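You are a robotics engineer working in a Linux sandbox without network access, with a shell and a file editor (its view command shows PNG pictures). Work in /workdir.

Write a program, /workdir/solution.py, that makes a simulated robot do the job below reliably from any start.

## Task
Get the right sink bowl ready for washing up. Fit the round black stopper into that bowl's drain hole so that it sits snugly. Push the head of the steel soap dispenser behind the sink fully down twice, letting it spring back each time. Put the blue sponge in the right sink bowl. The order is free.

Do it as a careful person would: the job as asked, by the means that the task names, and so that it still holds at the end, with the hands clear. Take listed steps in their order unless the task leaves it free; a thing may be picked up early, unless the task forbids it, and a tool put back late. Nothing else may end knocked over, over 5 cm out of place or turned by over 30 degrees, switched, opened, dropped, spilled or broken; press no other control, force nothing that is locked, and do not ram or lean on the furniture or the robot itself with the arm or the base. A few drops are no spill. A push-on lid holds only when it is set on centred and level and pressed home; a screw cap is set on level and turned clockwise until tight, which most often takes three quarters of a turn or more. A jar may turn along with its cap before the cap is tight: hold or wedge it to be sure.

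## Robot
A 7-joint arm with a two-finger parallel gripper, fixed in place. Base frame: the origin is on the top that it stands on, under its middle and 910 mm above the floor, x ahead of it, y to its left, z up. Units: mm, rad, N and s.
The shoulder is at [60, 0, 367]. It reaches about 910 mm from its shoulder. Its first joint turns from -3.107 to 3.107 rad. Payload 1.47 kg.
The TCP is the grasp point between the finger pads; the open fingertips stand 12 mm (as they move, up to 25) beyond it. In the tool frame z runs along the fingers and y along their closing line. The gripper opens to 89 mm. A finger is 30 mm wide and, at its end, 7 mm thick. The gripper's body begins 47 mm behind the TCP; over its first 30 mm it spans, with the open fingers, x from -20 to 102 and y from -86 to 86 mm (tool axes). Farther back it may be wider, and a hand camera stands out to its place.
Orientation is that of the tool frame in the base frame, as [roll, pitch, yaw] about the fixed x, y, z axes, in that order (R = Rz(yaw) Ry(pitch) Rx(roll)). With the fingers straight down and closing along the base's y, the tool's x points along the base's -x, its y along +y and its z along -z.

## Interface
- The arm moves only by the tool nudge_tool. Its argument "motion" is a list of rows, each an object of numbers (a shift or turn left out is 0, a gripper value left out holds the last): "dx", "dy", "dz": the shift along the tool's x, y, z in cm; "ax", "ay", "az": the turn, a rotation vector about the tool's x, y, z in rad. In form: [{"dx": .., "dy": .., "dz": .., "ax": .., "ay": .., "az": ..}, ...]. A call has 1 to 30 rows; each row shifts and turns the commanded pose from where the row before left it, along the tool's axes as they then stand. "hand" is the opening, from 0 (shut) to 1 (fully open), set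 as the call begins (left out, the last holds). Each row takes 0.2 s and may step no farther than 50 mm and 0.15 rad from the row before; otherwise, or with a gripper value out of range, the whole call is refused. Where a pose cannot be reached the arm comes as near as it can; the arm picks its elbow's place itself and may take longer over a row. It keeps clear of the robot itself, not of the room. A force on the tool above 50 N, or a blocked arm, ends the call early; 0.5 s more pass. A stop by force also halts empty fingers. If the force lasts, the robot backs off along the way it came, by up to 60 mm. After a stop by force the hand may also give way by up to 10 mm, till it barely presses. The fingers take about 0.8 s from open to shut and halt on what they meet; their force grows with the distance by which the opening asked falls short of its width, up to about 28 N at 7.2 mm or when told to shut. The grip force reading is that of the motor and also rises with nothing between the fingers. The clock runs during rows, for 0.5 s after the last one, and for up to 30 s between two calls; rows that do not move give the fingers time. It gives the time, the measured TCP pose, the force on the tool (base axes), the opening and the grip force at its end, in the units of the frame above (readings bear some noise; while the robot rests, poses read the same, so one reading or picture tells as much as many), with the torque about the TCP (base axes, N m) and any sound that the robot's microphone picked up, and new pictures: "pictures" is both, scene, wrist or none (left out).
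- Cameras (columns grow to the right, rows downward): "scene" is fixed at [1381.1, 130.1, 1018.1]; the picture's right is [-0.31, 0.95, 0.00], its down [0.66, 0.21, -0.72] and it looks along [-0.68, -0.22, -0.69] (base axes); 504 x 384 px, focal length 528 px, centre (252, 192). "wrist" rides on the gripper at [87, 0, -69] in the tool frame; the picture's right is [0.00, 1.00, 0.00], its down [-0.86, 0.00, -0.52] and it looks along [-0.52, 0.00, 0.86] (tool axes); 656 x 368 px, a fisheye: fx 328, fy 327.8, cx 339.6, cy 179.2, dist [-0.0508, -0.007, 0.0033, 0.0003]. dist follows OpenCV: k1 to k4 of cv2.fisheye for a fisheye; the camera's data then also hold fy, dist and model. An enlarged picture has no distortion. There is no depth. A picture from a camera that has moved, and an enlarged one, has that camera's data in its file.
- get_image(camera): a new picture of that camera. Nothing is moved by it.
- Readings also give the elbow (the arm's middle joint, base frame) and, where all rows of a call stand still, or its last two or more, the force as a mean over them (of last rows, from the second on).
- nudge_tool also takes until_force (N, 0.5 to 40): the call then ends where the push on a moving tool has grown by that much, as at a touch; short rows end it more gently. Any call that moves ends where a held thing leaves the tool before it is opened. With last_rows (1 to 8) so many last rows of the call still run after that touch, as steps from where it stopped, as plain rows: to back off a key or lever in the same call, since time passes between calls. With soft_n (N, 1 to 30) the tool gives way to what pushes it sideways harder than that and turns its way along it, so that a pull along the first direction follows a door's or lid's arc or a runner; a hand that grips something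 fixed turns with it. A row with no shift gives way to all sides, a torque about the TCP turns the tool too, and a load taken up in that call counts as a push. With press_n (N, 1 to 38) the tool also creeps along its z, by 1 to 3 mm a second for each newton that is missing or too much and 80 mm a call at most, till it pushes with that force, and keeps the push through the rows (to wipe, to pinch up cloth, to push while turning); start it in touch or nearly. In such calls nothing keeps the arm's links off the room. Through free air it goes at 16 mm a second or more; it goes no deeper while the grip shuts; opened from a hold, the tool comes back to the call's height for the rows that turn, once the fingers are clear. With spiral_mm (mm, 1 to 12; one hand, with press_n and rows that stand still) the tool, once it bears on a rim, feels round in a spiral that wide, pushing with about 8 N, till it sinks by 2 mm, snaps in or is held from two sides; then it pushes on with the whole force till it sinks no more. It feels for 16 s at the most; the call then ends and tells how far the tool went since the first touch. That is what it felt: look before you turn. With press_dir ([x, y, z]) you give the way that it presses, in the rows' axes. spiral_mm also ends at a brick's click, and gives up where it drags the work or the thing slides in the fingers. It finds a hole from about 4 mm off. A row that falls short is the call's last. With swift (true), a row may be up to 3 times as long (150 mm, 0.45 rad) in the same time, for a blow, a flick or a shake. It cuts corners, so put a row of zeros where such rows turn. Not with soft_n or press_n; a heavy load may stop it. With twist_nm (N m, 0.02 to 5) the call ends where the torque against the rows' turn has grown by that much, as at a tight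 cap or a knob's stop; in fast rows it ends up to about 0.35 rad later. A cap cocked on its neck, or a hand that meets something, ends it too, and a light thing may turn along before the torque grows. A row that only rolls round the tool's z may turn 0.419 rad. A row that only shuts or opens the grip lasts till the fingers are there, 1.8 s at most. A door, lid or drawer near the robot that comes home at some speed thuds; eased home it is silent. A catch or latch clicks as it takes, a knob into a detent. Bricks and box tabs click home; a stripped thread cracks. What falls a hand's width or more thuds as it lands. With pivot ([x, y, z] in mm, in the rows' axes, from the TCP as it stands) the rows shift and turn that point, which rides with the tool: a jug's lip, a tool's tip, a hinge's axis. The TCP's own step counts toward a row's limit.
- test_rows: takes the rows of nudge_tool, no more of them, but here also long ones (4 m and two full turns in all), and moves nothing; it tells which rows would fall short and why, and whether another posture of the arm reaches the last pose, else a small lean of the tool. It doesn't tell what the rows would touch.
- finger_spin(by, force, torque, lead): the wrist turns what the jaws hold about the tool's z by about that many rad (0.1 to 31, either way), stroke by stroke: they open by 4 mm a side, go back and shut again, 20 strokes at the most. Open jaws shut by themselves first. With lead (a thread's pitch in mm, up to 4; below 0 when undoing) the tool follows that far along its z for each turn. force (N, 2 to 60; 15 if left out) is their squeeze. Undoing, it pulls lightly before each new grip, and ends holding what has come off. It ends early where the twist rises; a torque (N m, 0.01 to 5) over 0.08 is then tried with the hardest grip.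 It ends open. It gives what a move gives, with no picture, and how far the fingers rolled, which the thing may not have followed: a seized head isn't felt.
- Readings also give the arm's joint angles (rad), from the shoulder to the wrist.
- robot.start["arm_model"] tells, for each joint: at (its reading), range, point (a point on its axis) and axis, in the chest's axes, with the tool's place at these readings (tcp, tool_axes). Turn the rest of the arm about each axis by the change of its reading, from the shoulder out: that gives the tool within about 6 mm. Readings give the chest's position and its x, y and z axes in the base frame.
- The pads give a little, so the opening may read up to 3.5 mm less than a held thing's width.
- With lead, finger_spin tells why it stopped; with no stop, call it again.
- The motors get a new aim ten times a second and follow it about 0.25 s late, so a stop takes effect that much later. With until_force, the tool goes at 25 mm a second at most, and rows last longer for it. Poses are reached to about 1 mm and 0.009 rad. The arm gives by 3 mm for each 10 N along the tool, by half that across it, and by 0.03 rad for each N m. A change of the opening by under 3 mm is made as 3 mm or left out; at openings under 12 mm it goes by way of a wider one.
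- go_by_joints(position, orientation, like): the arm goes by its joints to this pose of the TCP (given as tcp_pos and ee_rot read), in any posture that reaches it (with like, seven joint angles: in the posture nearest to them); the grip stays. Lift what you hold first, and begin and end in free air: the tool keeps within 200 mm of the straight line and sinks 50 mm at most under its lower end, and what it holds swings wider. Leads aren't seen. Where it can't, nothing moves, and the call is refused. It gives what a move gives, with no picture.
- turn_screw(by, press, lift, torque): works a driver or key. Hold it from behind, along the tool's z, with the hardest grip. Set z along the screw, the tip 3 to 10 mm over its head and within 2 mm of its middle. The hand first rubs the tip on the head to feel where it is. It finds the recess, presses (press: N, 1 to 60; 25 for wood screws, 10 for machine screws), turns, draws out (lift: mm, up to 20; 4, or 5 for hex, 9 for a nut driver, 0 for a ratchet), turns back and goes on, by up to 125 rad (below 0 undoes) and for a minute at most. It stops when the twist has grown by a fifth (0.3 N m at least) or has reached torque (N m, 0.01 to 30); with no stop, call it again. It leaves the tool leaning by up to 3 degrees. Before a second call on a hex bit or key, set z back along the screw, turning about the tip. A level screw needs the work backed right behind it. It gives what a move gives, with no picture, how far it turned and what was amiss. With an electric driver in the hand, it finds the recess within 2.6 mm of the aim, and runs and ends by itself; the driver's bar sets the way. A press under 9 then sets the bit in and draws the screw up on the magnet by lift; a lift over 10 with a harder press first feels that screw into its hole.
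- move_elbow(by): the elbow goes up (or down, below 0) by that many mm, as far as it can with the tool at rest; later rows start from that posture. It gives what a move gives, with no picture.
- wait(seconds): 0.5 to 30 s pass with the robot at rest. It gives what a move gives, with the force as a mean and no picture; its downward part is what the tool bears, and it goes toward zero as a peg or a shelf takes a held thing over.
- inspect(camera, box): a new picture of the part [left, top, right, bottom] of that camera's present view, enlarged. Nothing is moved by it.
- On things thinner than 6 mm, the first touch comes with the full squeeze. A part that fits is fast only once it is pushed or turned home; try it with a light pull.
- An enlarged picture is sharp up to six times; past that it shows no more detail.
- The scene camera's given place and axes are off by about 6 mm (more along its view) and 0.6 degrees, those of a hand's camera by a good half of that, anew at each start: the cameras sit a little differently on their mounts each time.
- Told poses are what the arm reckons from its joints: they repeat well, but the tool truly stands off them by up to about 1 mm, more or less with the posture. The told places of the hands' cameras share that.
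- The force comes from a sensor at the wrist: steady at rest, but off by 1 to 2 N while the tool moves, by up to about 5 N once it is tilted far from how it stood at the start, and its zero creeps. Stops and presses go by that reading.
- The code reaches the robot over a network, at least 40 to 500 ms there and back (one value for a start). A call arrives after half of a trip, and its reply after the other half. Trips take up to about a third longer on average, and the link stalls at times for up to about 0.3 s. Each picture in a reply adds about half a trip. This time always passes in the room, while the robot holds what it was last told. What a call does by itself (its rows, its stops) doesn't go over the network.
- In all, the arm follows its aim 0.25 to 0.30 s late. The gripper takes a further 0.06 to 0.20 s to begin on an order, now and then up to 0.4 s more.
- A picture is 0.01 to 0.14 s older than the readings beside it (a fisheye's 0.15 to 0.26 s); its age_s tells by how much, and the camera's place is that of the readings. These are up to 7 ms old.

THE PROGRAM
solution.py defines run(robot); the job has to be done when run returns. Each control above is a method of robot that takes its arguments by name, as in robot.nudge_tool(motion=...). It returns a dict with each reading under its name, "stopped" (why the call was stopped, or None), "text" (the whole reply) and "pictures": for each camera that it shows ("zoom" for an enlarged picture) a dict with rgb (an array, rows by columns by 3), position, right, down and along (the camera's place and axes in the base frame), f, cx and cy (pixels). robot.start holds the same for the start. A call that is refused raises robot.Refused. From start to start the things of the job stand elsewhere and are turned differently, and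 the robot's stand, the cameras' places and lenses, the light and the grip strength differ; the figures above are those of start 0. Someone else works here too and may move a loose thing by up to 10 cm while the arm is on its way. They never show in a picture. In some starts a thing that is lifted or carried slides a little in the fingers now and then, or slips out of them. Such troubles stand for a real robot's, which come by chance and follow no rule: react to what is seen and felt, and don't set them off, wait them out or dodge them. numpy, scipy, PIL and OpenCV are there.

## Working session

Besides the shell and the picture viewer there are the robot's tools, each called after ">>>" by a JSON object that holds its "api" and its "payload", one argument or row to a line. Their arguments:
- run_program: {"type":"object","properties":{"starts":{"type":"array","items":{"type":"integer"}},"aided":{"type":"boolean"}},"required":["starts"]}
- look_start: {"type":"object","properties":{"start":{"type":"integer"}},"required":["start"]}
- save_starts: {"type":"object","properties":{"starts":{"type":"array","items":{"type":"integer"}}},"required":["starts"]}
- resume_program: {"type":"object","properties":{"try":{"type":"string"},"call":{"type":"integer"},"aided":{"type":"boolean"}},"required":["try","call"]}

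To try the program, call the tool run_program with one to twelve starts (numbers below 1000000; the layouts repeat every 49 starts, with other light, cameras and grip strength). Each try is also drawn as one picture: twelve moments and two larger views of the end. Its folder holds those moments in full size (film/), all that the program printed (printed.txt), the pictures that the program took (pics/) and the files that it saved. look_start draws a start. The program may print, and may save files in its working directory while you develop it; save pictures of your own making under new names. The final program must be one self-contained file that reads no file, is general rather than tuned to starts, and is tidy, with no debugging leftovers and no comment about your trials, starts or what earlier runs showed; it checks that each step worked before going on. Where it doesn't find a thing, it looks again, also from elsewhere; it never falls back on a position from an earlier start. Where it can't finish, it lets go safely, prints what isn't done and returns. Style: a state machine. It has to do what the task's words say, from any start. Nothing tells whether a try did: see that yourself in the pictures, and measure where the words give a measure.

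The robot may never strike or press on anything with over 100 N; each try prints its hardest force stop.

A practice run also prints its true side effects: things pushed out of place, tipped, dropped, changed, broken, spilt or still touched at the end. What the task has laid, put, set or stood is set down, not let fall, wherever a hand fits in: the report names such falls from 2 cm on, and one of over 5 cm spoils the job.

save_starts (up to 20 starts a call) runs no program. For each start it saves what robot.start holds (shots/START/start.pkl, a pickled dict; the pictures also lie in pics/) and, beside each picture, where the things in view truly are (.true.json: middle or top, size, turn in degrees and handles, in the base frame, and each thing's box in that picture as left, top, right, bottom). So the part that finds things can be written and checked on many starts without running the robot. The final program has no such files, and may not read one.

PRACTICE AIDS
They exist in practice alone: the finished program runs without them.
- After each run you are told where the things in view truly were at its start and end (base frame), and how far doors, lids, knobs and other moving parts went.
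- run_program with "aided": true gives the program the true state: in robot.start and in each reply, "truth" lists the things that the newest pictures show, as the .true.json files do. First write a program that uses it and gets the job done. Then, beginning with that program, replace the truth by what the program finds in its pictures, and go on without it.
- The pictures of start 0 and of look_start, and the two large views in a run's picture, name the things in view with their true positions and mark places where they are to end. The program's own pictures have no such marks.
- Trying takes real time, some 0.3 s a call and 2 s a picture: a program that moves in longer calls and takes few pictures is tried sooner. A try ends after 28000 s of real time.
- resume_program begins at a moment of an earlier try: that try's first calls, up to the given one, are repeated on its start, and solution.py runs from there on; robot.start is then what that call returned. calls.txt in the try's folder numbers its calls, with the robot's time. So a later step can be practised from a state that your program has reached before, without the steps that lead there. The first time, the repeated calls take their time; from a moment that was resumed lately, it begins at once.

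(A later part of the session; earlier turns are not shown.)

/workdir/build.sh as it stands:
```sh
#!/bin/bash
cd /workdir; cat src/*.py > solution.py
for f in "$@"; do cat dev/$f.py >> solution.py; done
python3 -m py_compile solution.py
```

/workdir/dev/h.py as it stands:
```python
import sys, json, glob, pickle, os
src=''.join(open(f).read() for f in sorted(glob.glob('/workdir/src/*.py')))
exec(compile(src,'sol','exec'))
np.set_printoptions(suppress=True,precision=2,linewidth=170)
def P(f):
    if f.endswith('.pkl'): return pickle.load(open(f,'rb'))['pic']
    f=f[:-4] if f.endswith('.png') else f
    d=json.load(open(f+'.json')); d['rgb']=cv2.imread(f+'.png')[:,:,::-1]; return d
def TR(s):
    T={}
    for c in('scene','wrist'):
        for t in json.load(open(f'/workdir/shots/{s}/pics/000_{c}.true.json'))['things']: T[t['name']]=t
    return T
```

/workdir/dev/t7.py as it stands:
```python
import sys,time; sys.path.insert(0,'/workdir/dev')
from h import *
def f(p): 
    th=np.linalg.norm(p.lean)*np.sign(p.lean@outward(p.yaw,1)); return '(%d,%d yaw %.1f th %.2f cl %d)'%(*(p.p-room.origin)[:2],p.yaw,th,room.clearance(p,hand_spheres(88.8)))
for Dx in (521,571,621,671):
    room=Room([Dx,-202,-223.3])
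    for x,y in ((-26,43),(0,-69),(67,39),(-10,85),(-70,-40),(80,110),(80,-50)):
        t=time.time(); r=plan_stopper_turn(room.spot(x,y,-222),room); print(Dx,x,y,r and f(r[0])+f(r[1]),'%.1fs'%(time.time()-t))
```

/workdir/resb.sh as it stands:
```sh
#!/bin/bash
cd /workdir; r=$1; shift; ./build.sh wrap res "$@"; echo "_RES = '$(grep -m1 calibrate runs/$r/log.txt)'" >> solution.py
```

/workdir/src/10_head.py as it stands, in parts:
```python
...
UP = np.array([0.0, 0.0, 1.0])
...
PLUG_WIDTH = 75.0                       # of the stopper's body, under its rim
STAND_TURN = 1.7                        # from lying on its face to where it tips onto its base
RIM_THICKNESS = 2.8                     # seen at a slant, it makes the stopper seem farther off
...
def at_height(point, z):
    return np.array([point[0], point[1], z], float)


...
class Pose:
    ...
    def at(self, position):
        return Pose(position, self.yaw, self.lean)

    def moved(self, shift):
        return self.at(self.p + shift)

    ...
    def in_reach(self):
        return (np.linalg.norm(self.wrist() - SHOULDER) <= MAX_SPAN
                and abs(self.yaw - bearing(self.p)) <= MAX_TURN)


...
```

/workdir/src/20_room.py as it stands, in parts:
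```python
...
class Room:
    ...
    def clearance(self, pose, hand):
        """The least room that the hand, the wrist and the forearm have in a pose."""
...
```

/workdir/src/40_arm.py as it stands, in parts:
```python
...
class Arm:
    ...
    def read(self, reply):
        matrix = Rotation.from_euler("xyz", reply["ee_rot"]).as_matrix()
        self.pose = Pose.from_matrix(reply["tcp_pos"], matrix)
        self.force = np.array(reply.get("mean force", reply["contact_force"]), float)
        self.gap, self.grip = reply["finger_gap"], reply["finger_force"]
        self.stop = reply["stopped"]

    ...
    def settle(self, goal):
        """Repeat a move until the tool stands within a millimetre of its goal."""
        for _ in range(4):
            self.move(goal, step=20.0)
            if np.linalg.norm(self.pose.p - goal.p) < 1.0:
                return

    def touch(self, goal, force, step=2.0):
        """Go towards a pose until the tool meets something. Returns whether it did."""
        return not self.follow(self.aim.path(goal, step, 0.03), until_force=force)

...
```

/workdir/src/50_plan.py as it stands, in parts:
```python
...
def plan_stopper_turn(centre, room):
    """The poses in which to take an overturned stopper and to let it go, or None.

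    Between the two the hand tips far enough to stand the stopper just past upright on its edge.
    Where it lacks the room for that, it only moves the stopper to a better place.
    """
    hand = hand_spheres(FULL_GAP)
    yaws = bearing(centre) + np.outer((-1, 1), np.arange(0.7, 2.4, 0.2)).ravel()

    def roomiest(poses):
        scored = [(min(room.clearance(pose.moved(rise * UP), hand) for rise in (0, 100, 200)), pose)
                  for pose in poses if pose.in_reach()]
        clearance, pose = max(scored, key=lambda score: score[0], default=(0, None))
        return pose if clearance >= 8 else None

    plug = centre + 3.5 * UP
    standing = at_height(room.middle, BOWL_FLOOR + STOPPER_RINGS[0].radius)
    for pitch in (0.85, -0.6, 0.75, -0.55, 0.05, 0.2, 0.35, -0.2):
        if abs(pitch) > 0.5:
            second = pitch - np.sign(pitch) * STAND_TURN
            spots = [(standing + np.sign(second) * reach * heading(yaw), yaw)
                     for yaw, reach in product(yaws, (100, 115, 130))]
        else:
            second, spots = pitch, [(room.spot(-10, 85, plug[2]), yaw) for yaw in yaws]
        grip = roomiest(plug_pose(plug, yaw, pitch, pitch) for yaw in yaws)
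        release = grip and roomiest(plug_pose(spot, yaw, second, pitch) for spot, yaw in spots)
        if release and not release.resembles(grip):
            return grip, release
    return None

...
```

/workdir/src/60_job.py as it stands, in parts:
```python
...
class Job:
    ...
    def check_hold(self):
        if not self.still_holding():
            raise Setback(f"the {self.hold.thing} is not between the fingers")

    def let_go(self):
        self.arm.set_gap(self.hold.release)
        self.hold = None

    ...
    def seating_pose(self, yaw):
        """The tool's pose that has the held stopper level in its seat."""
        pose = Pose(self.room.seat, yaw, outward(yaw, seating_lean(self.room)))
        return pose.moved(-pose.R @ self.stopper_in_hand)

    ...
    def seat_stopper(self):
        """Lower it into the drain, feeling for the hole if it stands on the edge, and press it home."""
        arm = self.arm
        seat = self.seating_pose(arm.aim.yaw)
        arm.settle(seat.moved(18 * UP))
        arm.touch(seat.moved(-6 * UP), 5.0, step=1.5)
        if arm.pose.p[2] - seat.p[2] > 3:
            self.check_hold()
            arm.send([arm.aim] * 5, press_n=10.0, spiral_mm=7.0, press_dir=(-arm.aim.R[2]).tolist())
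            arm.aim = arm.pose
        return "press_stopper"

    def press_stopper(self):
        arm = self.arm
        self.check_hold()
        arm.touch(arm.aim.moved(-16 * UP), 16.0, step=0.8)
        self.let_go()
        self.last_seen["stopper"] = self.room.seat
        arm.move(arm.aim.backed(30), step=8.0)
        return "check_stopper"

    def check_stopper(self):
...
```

```bash
cd /workdir && python3 - <<'E'
import re
p='src/50_plan.py'; s=open(p).read()
s=s.replace('''    def roomiest(poses):
        scored = [(min(room.clearance(pose.moved(rise * UP), hand) for rise in (0, 100, 200)), pose)
                  for pose in poses if pose.in_reach()]
''','''    def roomiest(poses):
        """Of the poses that do not lay the forearm over the back of the sink."""
        scored = [(min(room.clearance(pose.moved(rise * UP), hand) for rise in (0, 100, 200)), pose)
                  for pose in poses if pose.in_reach() and pose.axis[1] < 0.6]
''')
s=s.replace("for pitch in (0.85, -0.6, 0.75, -0.55, 0.05, 0.2, 0.35, -0.2):","for pitch in (-0.62, 0.9, -0.55, 0.8, 1.0, 0.05, 0.2, 0.35, -0.2):")
s=s.replace("product(yaws, (100, 115, 130))","product(yaws, (85, 100, 115, 130))")
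s=s.replace("np.arange(0.7, 2.4, 0.2)).ravel()","np.arange(0.7, 2.5, 0.12)).ravel()")
open(p,'w').write(s)
p='src/10_head.py'; s=open(p).read()
s=s.replace("STAND_TURN = 1.7 ","STAND_TURN = 1.62")
open(p,'w').write(s)
E
python3 dev/t7.py; sed -n 38,46p runs/016_start64/calls.txt
```

```text
521 -26 43 (-26,43 yaw -1.1 th -0.62 cl 12)(-4,-78 yaw -1.7 th 1.00 cl 27) 0.1s
521 0 -69 (0,-69 yaw 0.9 th -0.62 cl 12)(1,-79 yaw -1.6 th 1.00 cl 27) 0.1s
521 67 39 (67,39 yaw -2.1 th -0.62 cl 12)(0,-79 yaw -1.6 th 1.00 cl 27) 0.1s
521 -10 85 (-10,85 yaw -1.0 th -0.62 cl 12)(-7,-78 yaw -1.7 th 1.00 cl 27) 0.1s
521 -70 -40 (-70,-40 yaw 0.1 th -0.62 cl 12)(12,-78 yaw -1.5 th 1.00 cl 27) 0.1s
521 80 110 (80,110 yaw -1.9 th -0.62 cl 12)(2,-79 yaw -1.6 th 1.00 cl 27) 0.1s
521 80 -50 (80,-50 yaw 1.9 th -0.62 cl 12)(12,-78 yaw -1.5 th 1.00 cl 27) 0.1s
571 -26 43 (-26,43 yaw -1.3 th -0.62 cl 12)(0,-79 yaw -1.6 th 1.00 cl 26) 0.1s
571 0 -69 (0,-69 yaw 1.1 th -0.62 cl 12)(-6,-78 yaw -1.7 th 1.00 cl 26) 0.1s
571 67 39 (67,39 yaw -2.1 th -0.62 cl 12)(3,-79 yaw -1.6 th 1.00 cl 24) 0.1s
571 -10 85 (-10,85 yaw -1.2 th -0.62 cl 12)(-4,-78 yaw -1.6 th 1.00 cl 27) 0.1s
571 -70 -40 (-70,-40 yaw 0.3 th -0.62 cl 12)(-8,-78 yaw -1.7 th 1.00 cl 25) 0.1s
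571 80 110 (80,110 yaw -1.9 th -0.62 cl 12)(3,-79 yaw -1.6 th 1.00 cl 24) 0.1s
571 80 -50 (80,-50 yaw 2.0 th -0.62 cl 12)(2,-79 yaw -1.6 th 1.00 cl 25) 0.1s
621 -26 43 (-19,32 yaw -1.0 th 0.05 cl 20)(-3,74 yaw -1.0 th 0.05 cl 20) 0.2s
621 0 -69 (0,-69 yaw 1.4 th -0.62 cl 12)(10,-79 yaw -1.5 th 1.00 cl 14) 0.1s
621 67 39 (67,39 yaw -2.4 th -0.62 cl 9)(5,-79 yaw -1.6 th 1.00 cl 16) 0.1s
621 -10 85 (-9,85 yaw -1.6 th -0.62 cl 12)(10,-79 yaw -1.5 th 1.00 cl 14) 0.1s
621 -70 -40 (-70,-40 yaw 0.8 th -0.62 cl 12)(9,-79 yaw -1.5 th 1.00 cl 14) 0.1s
621 80 110 (80,110 yaw -2.2 th -0.62 cl 12)(4,-79 yaw -1.6 th 1.00 cl 16) 0.1s
621 80 -50 None 0.0s
671 -26 43 (-19,33 yaw -1.0 th 0.05 cl 20)(-3,75 yaw -1.0 th 0.05 cl 20) 0.1s
671 0 -69 None 0.0s
671 67 39 None 0.0s
671 -10 85 None 0.3s
671 -70 -40 (-73,-45 yaw -2.2 th 0.35 cl 17)(-8,91 yaw 1.4 th 0.35 cl 15) 0.2s
671 80 110 None 0.0s
671 80 -50 None 0.0s
38 66.0 s nudge_tool
39 68.9 s wait
40 69.2 s get_image
41 71.2 s wait
42 72.7 s nudge_tool
43 74.4 s nudge_tool
44 75.8 s nudge_tool
45 76.2 s get_image
46 76.8 s inspect
```

```bash
cd /workdir && sed -i 's/for pitch in (-0.62, 0.9, -0.55, 0.8, 1.0, 0.05, 0.2, 0.35, -0.2):/for pitch in (-0.62, -0.55, 0.9, 0.05, 0.2, 0.35, -0.2):/' src/50_plan.py && ./resb.sh 016_start64
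```

```text
(no output)
```

>>> {"api": "resume_program", "payload": {
  "try": "016_start64",
  "call": 42,
  "aided": true
}}

```text
start 64: the program ran to its end; ended at 229 s after 80 calls; force stops 0; side effects: none; picture: runs/020_start64/film.png
truly, at the start (base frame, mm): sink stopper middle [764.0, 77.0, 9.0], turned -158.0 degrees; disposer mouth top [621.0, -202.0, -238.0], turned 180.0 degrees; soap pump middle [635.0, -421.0, 81.0], slid to -0.0 (shut 0.0, open 14.0); scrub sponge middle [731.0, -392.0, 10.0]; right sink bowl top [627.0, -176.0, -224.0], turned 180.0 degrees; round trivet middle [326.0, -188.0, 3.0], turned 180.0 degrees; tap spout middle [823.0, -332.0, 315.0], turned to 0.0 degrees (shut -50.0, open 50.0); dirty mug middle [165.0, -200.0, 48.0], turned 35.0 degrees
truly, at the end (base frame, mm): sink stopper middle [624.0, -203.0, -228.0], turned -74.0 degrees; disposer mouth top [621.0, -202.0, -238.0], turned 180.0 degrees; soap pump middle [635.0, -421.0, 81.0], slid to -0.0 (shut 0.0, open 14.0); scrub sponge middle [731.0, -392.0, 10.0]; right sink bowl top [627.0, -176.0, -224.0], turned 180.0 degrees; round trivet middle [326.0, -188.0, 3.0], turned 180.0 degrees; tap spout middle [823.0, -332.0, 315.0], turned to 0.0 degrees (shut -50.0, open 50.0); soap dish middle [492.0, -412.0, 10.0], turned 180.0 degrees; soap pump collar middle [619.0, -426.0, 49.0], turned to 0.0 degrees (shut 0.0, open 70.0); dirty mug middle [165.0, -200.0, 48.0], turned 35.0 degrees; disposer button middle [275.0, -380.0, 13.0], slid to -0.0 (shut 0.0, open 6.0)
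truly, parts that move: soap pump slides from 0 (shut) to 14 (open) mm: -0 at the start, -0 to -0 on the way, -0 at the end; tap spout turns from -50 (shut) to 50 (open) degrees: 0 at the start, 0 to 0 on the way, 0 at the end; soap pump collar turns from 0 (shut) to 70 (open) degrees: 0 at the start, 0 to 0 on the way, 0 at the end; tap lever turns from 0 (shut) to 30 (open) degrees: 0 at the start, 0 to 0 on the way, 0 at the end; tap heat knob turns from 0 (shut) to 60 (open) degrees: 0 at the start, 0 to 0 on the way, 0 at the end; disposer button slides from 0 (shut) to 6 (open) mm: -0 at the start, -0 to -0 on the way, -0 at the end; disposer plate turns from 0 (shut) to 360 (open) degrees: 0 at the start, 0 to 0 on the way, 0 at the end; right sink cupboard door turns from 0 (shut) to 100 (open) degrees: 0 at the start, 0 to 0 on the way, 0 at the end
Not done: the soap pump was pressed home 0 of 2 times
Not done: the sponge is not set down in the right bowl
```

```bash
cd /workdir && cut -c1-170 runs/020_start64/log.txt | grep -v "measure_rim" ; ./resb.sh 016_start63
```

```text
== find_stopper t=0 #0
     TRUE stopper [688.0,-163.0,-216.0] 129.0 180
     TRUE  sponge [731.0,-392.0,10.0] [[699,-445,13],[763,-445,13],[763,-339,13],[699,-339,18]]
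     spot_stoppers #2 [[ 613.7 -173.3 -208.5]]
     spot_overturned #4 [ 685.7 -162.9 -221.9]
     spot_overturned #7 [ 687.  -163.7 -221.9]
== turn_stopper t=84 #7
     plan_stopper_turn #7 [Pose([ 687.3 -163.4 -196.6] yaw -2.40 lean [ 0.42 -0.46]) Pose([ 625.4 -281.5 -181. ] yaw -1.56 lean [-1.   -0.02])]
       #9 [687.8, -163.0, -167.5] F [2.5, -1.8, 0.2] gap 88.5 0.0 hand=1.00 
       #12 [687.4, -163.4, -196.8] F [3.0, -2.1, 0.8] gap 74.8 22.4 hand=0.71 
     TRUE stopper [625.0,-258.0,-147.0] 180.0 109
     TRUE stopper [625.0,-301.0,-157.0] -179.0 87
       #15 [625.8, -281.2, -177.5] F [-1.7, -0.6, -0.4] gap 74.8 22.8 until_force=3.00 stopped in row 14: the force on the tool chang
     TRUE stopper [626.0,-300.0,-178.0] -179.0 87
       #16 [625.3, -281.9, -177.6] F [-1.1, -0.7, -0.8] gap 88.8 0.1 hand=1.00 
     TRUE stopper [630.0,-268.0,-216.0] -78.0 0
== find_stopper t=119 #17
     spot_stoppers #19 [[ 629.7 -269.3 -208.5] [ 623.7 -213.3 -208.5]]
       #21 [593.7, -251.4, -96.5] F [0.2, -0.6, -0.2] gap 88.8 0.1 hand=1.00 
     fin_direction #23 4.36
     measure_stopper #23 Fit([ 628.2 -268.1 -209. ] [0. 0. 1.] [ 0.98  0.21 -0.01] 0.85)
== grip_stopper t=126 #23
       #28 [628.9, -268.6, -195.2] F [0.1, -0.2, 0.6] gap 8.5 0.0 until_force=3.50 stopped in row 15: the force on the tool chang
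       #29 [627.8, -268.5, -195.2] F [0.2, -0.5, 0.2] gap 2.8 19.3 hand=0.00 
     TRUE stopper [629.0,-268.0,-216.0] -78.0 0
     TRUE stopper [629.0,-268.0,-196.0] -78.0 0
== carry_stopper t=139 #30
     TRUE stopper [620.0,-202.0,-206.0] -78.0 0
== seat_stopper t=141 #31
     TRUE stopper [621.0,-202.0,-210.0] -78.0 0
       #33 [619.3, -202.2, -207.7] F [-0.1, 0.0, 0.8] gap 2.8 19.0 until_force=5.00 stopped in row 16: the force on the tool chang
     TRUE stopper [621.0,-202.0,-228.0] -78.0 0
== press_stopper t=147 #33
       #34 [621.7, -203.4, -207.9] F [-0.7, 0.0, 1.6] gap 2.8 19.7 until_force=16.00 stopped in row 12: the force on the tool chang
     TRUE stopper [623.0,-203.0,-228.0] -78.0 0
       #35 [621.8, -203.4, -207.8] F [-0.6, 0.2, 2.7] gap 8.0 0.0 hand=0.10 
     TRUE stopper [623.0,-204.0,-229.0] -78.0 0
     TRUE stopper [623.0,-204.0,-228.0] -78.0 0
== check_stopper t=153 #36
     fin_direction #39 2.72
     measure_stopper #39 Fit([ 621.6 -203.8 -221.3] [0. 0. 1.] [ 0.97  0.22 -0.01] 0.93)
== centre_stopper t=155 #39
       #44 [621.7, -204.1, -207.8] F [0.3, -0.3, 0.1] gap 8.8 0.2 until_force=3.50 stopped in row 14: the force on the tool chang
     TRUE stopper [623.0,-204.0,-229.0] -78.0 0
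       #45 [621.6, -204.1, -207.9] F [0.2, -0.4, -0.2] gap 2.8 18.9 hand=0.00 
     TRUE stopper [623.0,-204.0,-228.0] -77.0 0
     TRUE stopper [620.0,-203.0,-225.0] -77.0 1
== press_stopper t=168 #46
       #47 [622.4, -203.7, -208.1] F [0.5, -0.3, 1.5] gap 2.8 19.1 until_force=16.00 stopped in row 15: the force on the tool chang
     TRUE stopper [623.0,-204.0,-229.0] -77.0 0
       #48 [622.4, -203.6, -207.8] F [-0.4, 0.5, 1.9] gap 8.0 1.1 hand=0.10 
     TRUE stopper [623.0,-205.0,-229.0] -77.0 0
     TRUE stopper [623.0,-205.0,-228.0] -77.0 0
== check_stopper t=175 #49
     fin_direction #52 2.76
     measure_stopper #52 Fit([ 621.5 -204.7 -221.2] [0. 0. 1.] [ 0.97  0.24 -0.01] 0.92)
== centre_stopper t=177 #52
       #57 [621.4, -204.5, -207.7] F [0.6, -0.2, 1.0] gap 9.5 0.0 until_force=3.50 stopped in row 14: the force on the tool chang
     TRUE stopper [622.0,-205.0,-229.0] -77.0 0
       #58 [621.3, -204.6, -207.8] F [0.3, -0.1, 0.4] gap 2.8 19.5 hand=0.00 
     TRUE stopper [622.0,-205.0,-228.0] -76.0 0
     TRUE stopper [620.0,-202.0,-225.0] -76.0 0
== press_stopper t=190 #59
       #60 [622.7, -203.7, -208.1] F [1.2, -0.4, -0.2] gap 2.8 19.4 until_force=16.00 stopped in row 16: the force on the tool chang
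     TRUE stopper [624.0,-204.0,-229.0] -76.0 0
       #61 [623.0, -203.3, -207.7] F [-0.2, 0.5, 1.5] gap 7.5 0.1 hand=0.10 
     TRUE stopper [624.0,-203.0,-228.0] -76.0 0
== check_stopper t=198 #62
     fin_direction #65 3.02
     measure_stopper #65 Fit([ 622.6 -203.5 -221.2] [0. 0. 1.] [ 0.96  0.28 -0.01] 0.93)
== centre_stopper t=200 #65
       #70 [623.4, -203.8, -207.7] F [-0.2, 0.0, 0.9] gap 8.5 0.0 until_force=3.50 stopped in row 15: the force on the tool chang
       #71 [623.5, -203.8, -207.8] F [-0.1, 0.0, 0.3] gap 2.8 17.1 hand=0.00 
     TRUE stopper [624.0,-204.0,-228.0] -74.0 0
     TRUE stopper [619.0,-202.0,-225.0] -74.0 0
     TRUE stopper [621.0,-202.0,-225.0] -74.0 0
== press_stopper t=214 #73
       #74 [623.5, -203.1, -207.9] F [-0.7, 0.1, 2.0] gap 2.8 18.5 until_force=16.00 stopped in row 14: the force on the tool chang
     TRUE stopper [624.0,-203.0,-228.0] -74.0 0
       #75 [623.7, -203.2, -207.7] F [0.2, -0.7, 0.9] gap 8.0 0.0 hand=0.10 
     TRUE stopper [624.0,-203.0,-229.0] -74.0 0
     TRUE stopper [624.0,-203.0,-228.0] -74.0 0
== check_stopper t=221 #76
     fin_direction #79 3.28
     measure_stopper #79 Fit([ 622.5 -203.5 -221.4] [0. 0. 1.] [ 0.95  0.31 -0.01] 0.92)
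== withdraw t=224 #79
Not done: the soap pump was pressed home 0 of 2 times
Not done: the sponge is not set down in the right bowl
```

>>> {"api": "resume_program", "payload": {
  "try": "016_start63",
  "call": 120,
  "aided": true
}}

```text
start 63: the program ran to its end; ended at 244 s after 40 calls; force stops 0; side effects: stopper was dropped, not set down; picture: runs/021_start63/film.png
truly, at the start (base frame, mm): sink stopper middle [388.0, 72.0, 9.0], turned -126.0 degrees; disposer mouth top [521.0, -202.0, -238.0], turned 180.0 degrees; soap pump middle [535.0, -421.0, 81.0], slid to -0.0 (shut 0.0, open 14.0); scrub sponge middle [631.0, -392.0, 10.0]; right sink bowl top [527.0, -176.0, -224.0], turned 180.0 degrees; tap spout middle [723.0, -332.0, 315.0], turned to 0.0 degrees (shut -50.0, open 50.0)
truly, at the end (base frame, mm): sink stopper middle [520.0, -203.0, -228.0], turned -38.0 degrees; disposer mouth top [521.0, -202.0, -238.0], turned 180.0 degrees; soap pump middle [535.0, -421.0, 81.0], slid to -0.0 (shut 0.0, open 14.0); scrub sponge middle [631.0, -392.0, 10.0]; right sink bowl top [527.0, -176.0, -224.0], turned 180.0 degrees; round trivet middle [226.0, -188.0, 3.0], turned 180.0 degrees; tap spout middle [723.0, -332.0, 315.0], turned to 0.0 degrees (shut -50.0, open 50.0); soap dish middle [392.0, -412.0, 10.0], turned 180.0 degrees; soap pump collar middle [519.0, -426.0, 49.0], turned to 0.0 degrees (shut 0.0, open 70.0); dirty mug middle [65.0, -200.0, 48.0], turned 35.0 degrees; disposer button middle [175.0, -380.0, 13.0], slid to -0.0 (shut 0.0, open 6.0)
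truly, parts that move: soap pump slides from 0 (shut) to 14 (open) mm: -0 at the start, -0 to -0 on the way, -0 at the end; tap spout turns from -50 (shut) to 50 (open) degrees: 0 at the start, 0 to 0 on the way, 0 at the end; tap lever turns from 0 (shut) to 30 (open) degrees: 0 at the start, 0 to 0 on the way, 0 at the end; soap pump collar turns from 0 (shut) to 70 (open) degrees: 0 at the start, 0 to 0 on the way, 0 at the end; tap heat knob turns from 0 (shut) to 60 (open) degrees: 0 at the start, 0 to 0 on the way, 0 at the end; disposer button slides from 0 (shut) to 6 (open) mm: -0 at the start, -0 to -0 on the way, -0 at the end; disposer plate turns from 0 (shut) to 360 (open) degrees: 0 at the start, 0 to 0 on the way, 0 at the end; right sink cupboard door turns from 0 (shut) to 100 (open) degrees: 0 at the start, 0 to 0 on the way, 0 at the end
Not done: the soap pump was pressed home 0 of 2 times
Not done: the sponge is not set down in the right bowl
```

```bash
cd /workdir && cut -c1-170 runs/021_start63/log.txt | grep -v "measure_rim" | head -40; python3 - <<'E'
p='/workdir/src/60_job.py'; s=open(p).read()
old='''    def press_stopper(self):
        arm = self.arm
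        self.check_hold()
        arm.touch(arm.aim.moved(-16 * UP), 16.0, step=0.8)
        self.let_go()
'''
new='''    def press_stopper(self):
        """Press it home, ease it to the middle of its play in the drain, and let go."""
        arm = self.arm
        self.check_hold()
        arm.touch(arm.aim.moved(-16 * UP), 16.0, step=0.8)
        seat = self.seating_pose(arm.aim.yaw)
        arm.settle(seat.at(at_height(seat.p, arm.pose.p[2] + 0.4)))
        self.let_go()
'''
assert old in s
s=s.replace(old,new).replace('feeling for the hole if it stands on the edge, and press it home."""','feeling for the hole if it stands on the edge."""')
open(p,'w').write(s)
E
./build.sh wrap
```

```text
== find_stopper t=0 #0
     TRUE stopper [520.0,-271.0,-214.0] -162.0 177
     TRUE  sponge [631.0,-392.0,10.0] [[599,-445,13],[663,-445,13],[663,-339,13],[599,-339,18]]
     spot_stoppers #2 [[ 513.8 -171.7 -208.5] [ 403.8 -396.7   15.5]]
     spot_overturned #5 [ 517.2 -274.1 -221.9]
     spot_overturned #8 [ 519.4 -273.  -221.9]
== turn_stopper t=173 #8
     plan_stopper_turn #8 [Pose([ 519.1 -273.4 -196.6] yaw 0.88 lean [-0.48  0.39]) Pose([ 521.  -281.9 -181. ] yaw -1.60 lean [-1.    0.03])]
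       #12 [520.6, -273.6, -194.8] F [-0.1, 1.4, 5.8] gap 74.9 27.6 hand=0.71 
     TRUE stopper [522.0,-272.0,-214.0] -163.0 177
     TRUE stopper [533.0,-182.0,-129.0] 97.0 148
     TRUE stopper [521.0,-301.0,-154.0] -1.0 90
       #15 [522.1, -281.6, -180.8] F [0.0, 0.1, 0.0] gap 74.9 27.4 until_force=3.00 stopped in row 16: the force on the tool chang
     TRUE stopper [522.0,-301.0,-179.0] 0.0 91
       #16 [521.0, -281.8, -180.9] F [-0.1, -0.1, 0.0] gap 88.9 0.1 hand=1.00 
     TRUE stopper [515.0,-267.0,-216.0] -38.0 0
== find_stopper t=203 #17
     spot_stoppers #19 [[ 511.8 -269.7 -208.5] [ 495.8 -211.7 -208.5]]
     fin_direction #23 4.43
     measure_stopper #23 Fit([ 513.5 -267.7 -209.1] [0. 0. 1.] [ 0.62  0.79 -0.01] 0.91)
== grip_stopper t=211 #23
       #28 [513.9, -268.5, -195.4] F [0.4, -0.1, 0.2] gap 9.1 0.0 until_force=3.50 stopped in row 15: the force on the tool chang
     TRUE stopper [514.0,-268.0,-216.0] -38.0 0
       #29 [512.7, -267.7, -195.5] F [0.1, -0.1, 0.0] gap 2.9 24.7 hand=0.00 
     TRUE stopper [513.0,-267.0,-216.0] -38.0 0
     TRUE stopper [514.0,-267.0,-196.0] -38.0 0
== carry_stopper t=224 #30
     TRUE stopper [519.0,-202.0,-206.0] -38.0 0
== seat_stopper t=226 #31
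     TRUE stopper [520.0,-203.0,-210.0] -38.0 0
       #33 [519.5, -202.8, -208.2] F [0.5, 0.0, 0.4] gap 2.9 25.1 until_force=5.00 stopped in row 17: the force on the tool chang
     TRUE stopper [520.0,-202.0,-228.0] -38.0 0
== press_stopper t=231 #33
       #34 [520.2, -203.2, -208.3] F [-0.1, -0.1, 0.2] gap 2.9 24.9 until_force=16.00 stopped in row 11: the force on the tool chang
     TRUE stopper [521.0,-202.0,-228.0] -38.0 0
       #35 [519.3, -203.5, -208.0] F [0.8, -0.2, 0.4] gap 8.1 0.1 hand=0.10 
     TRUE stopper [521.0,-203.0,-229.0] -38.0 0
     TRUE stopper [520.0,-203.0,-228.0] -38.0 0
== check_stopper t=237 #36
     fin_direction #39 3.62
```

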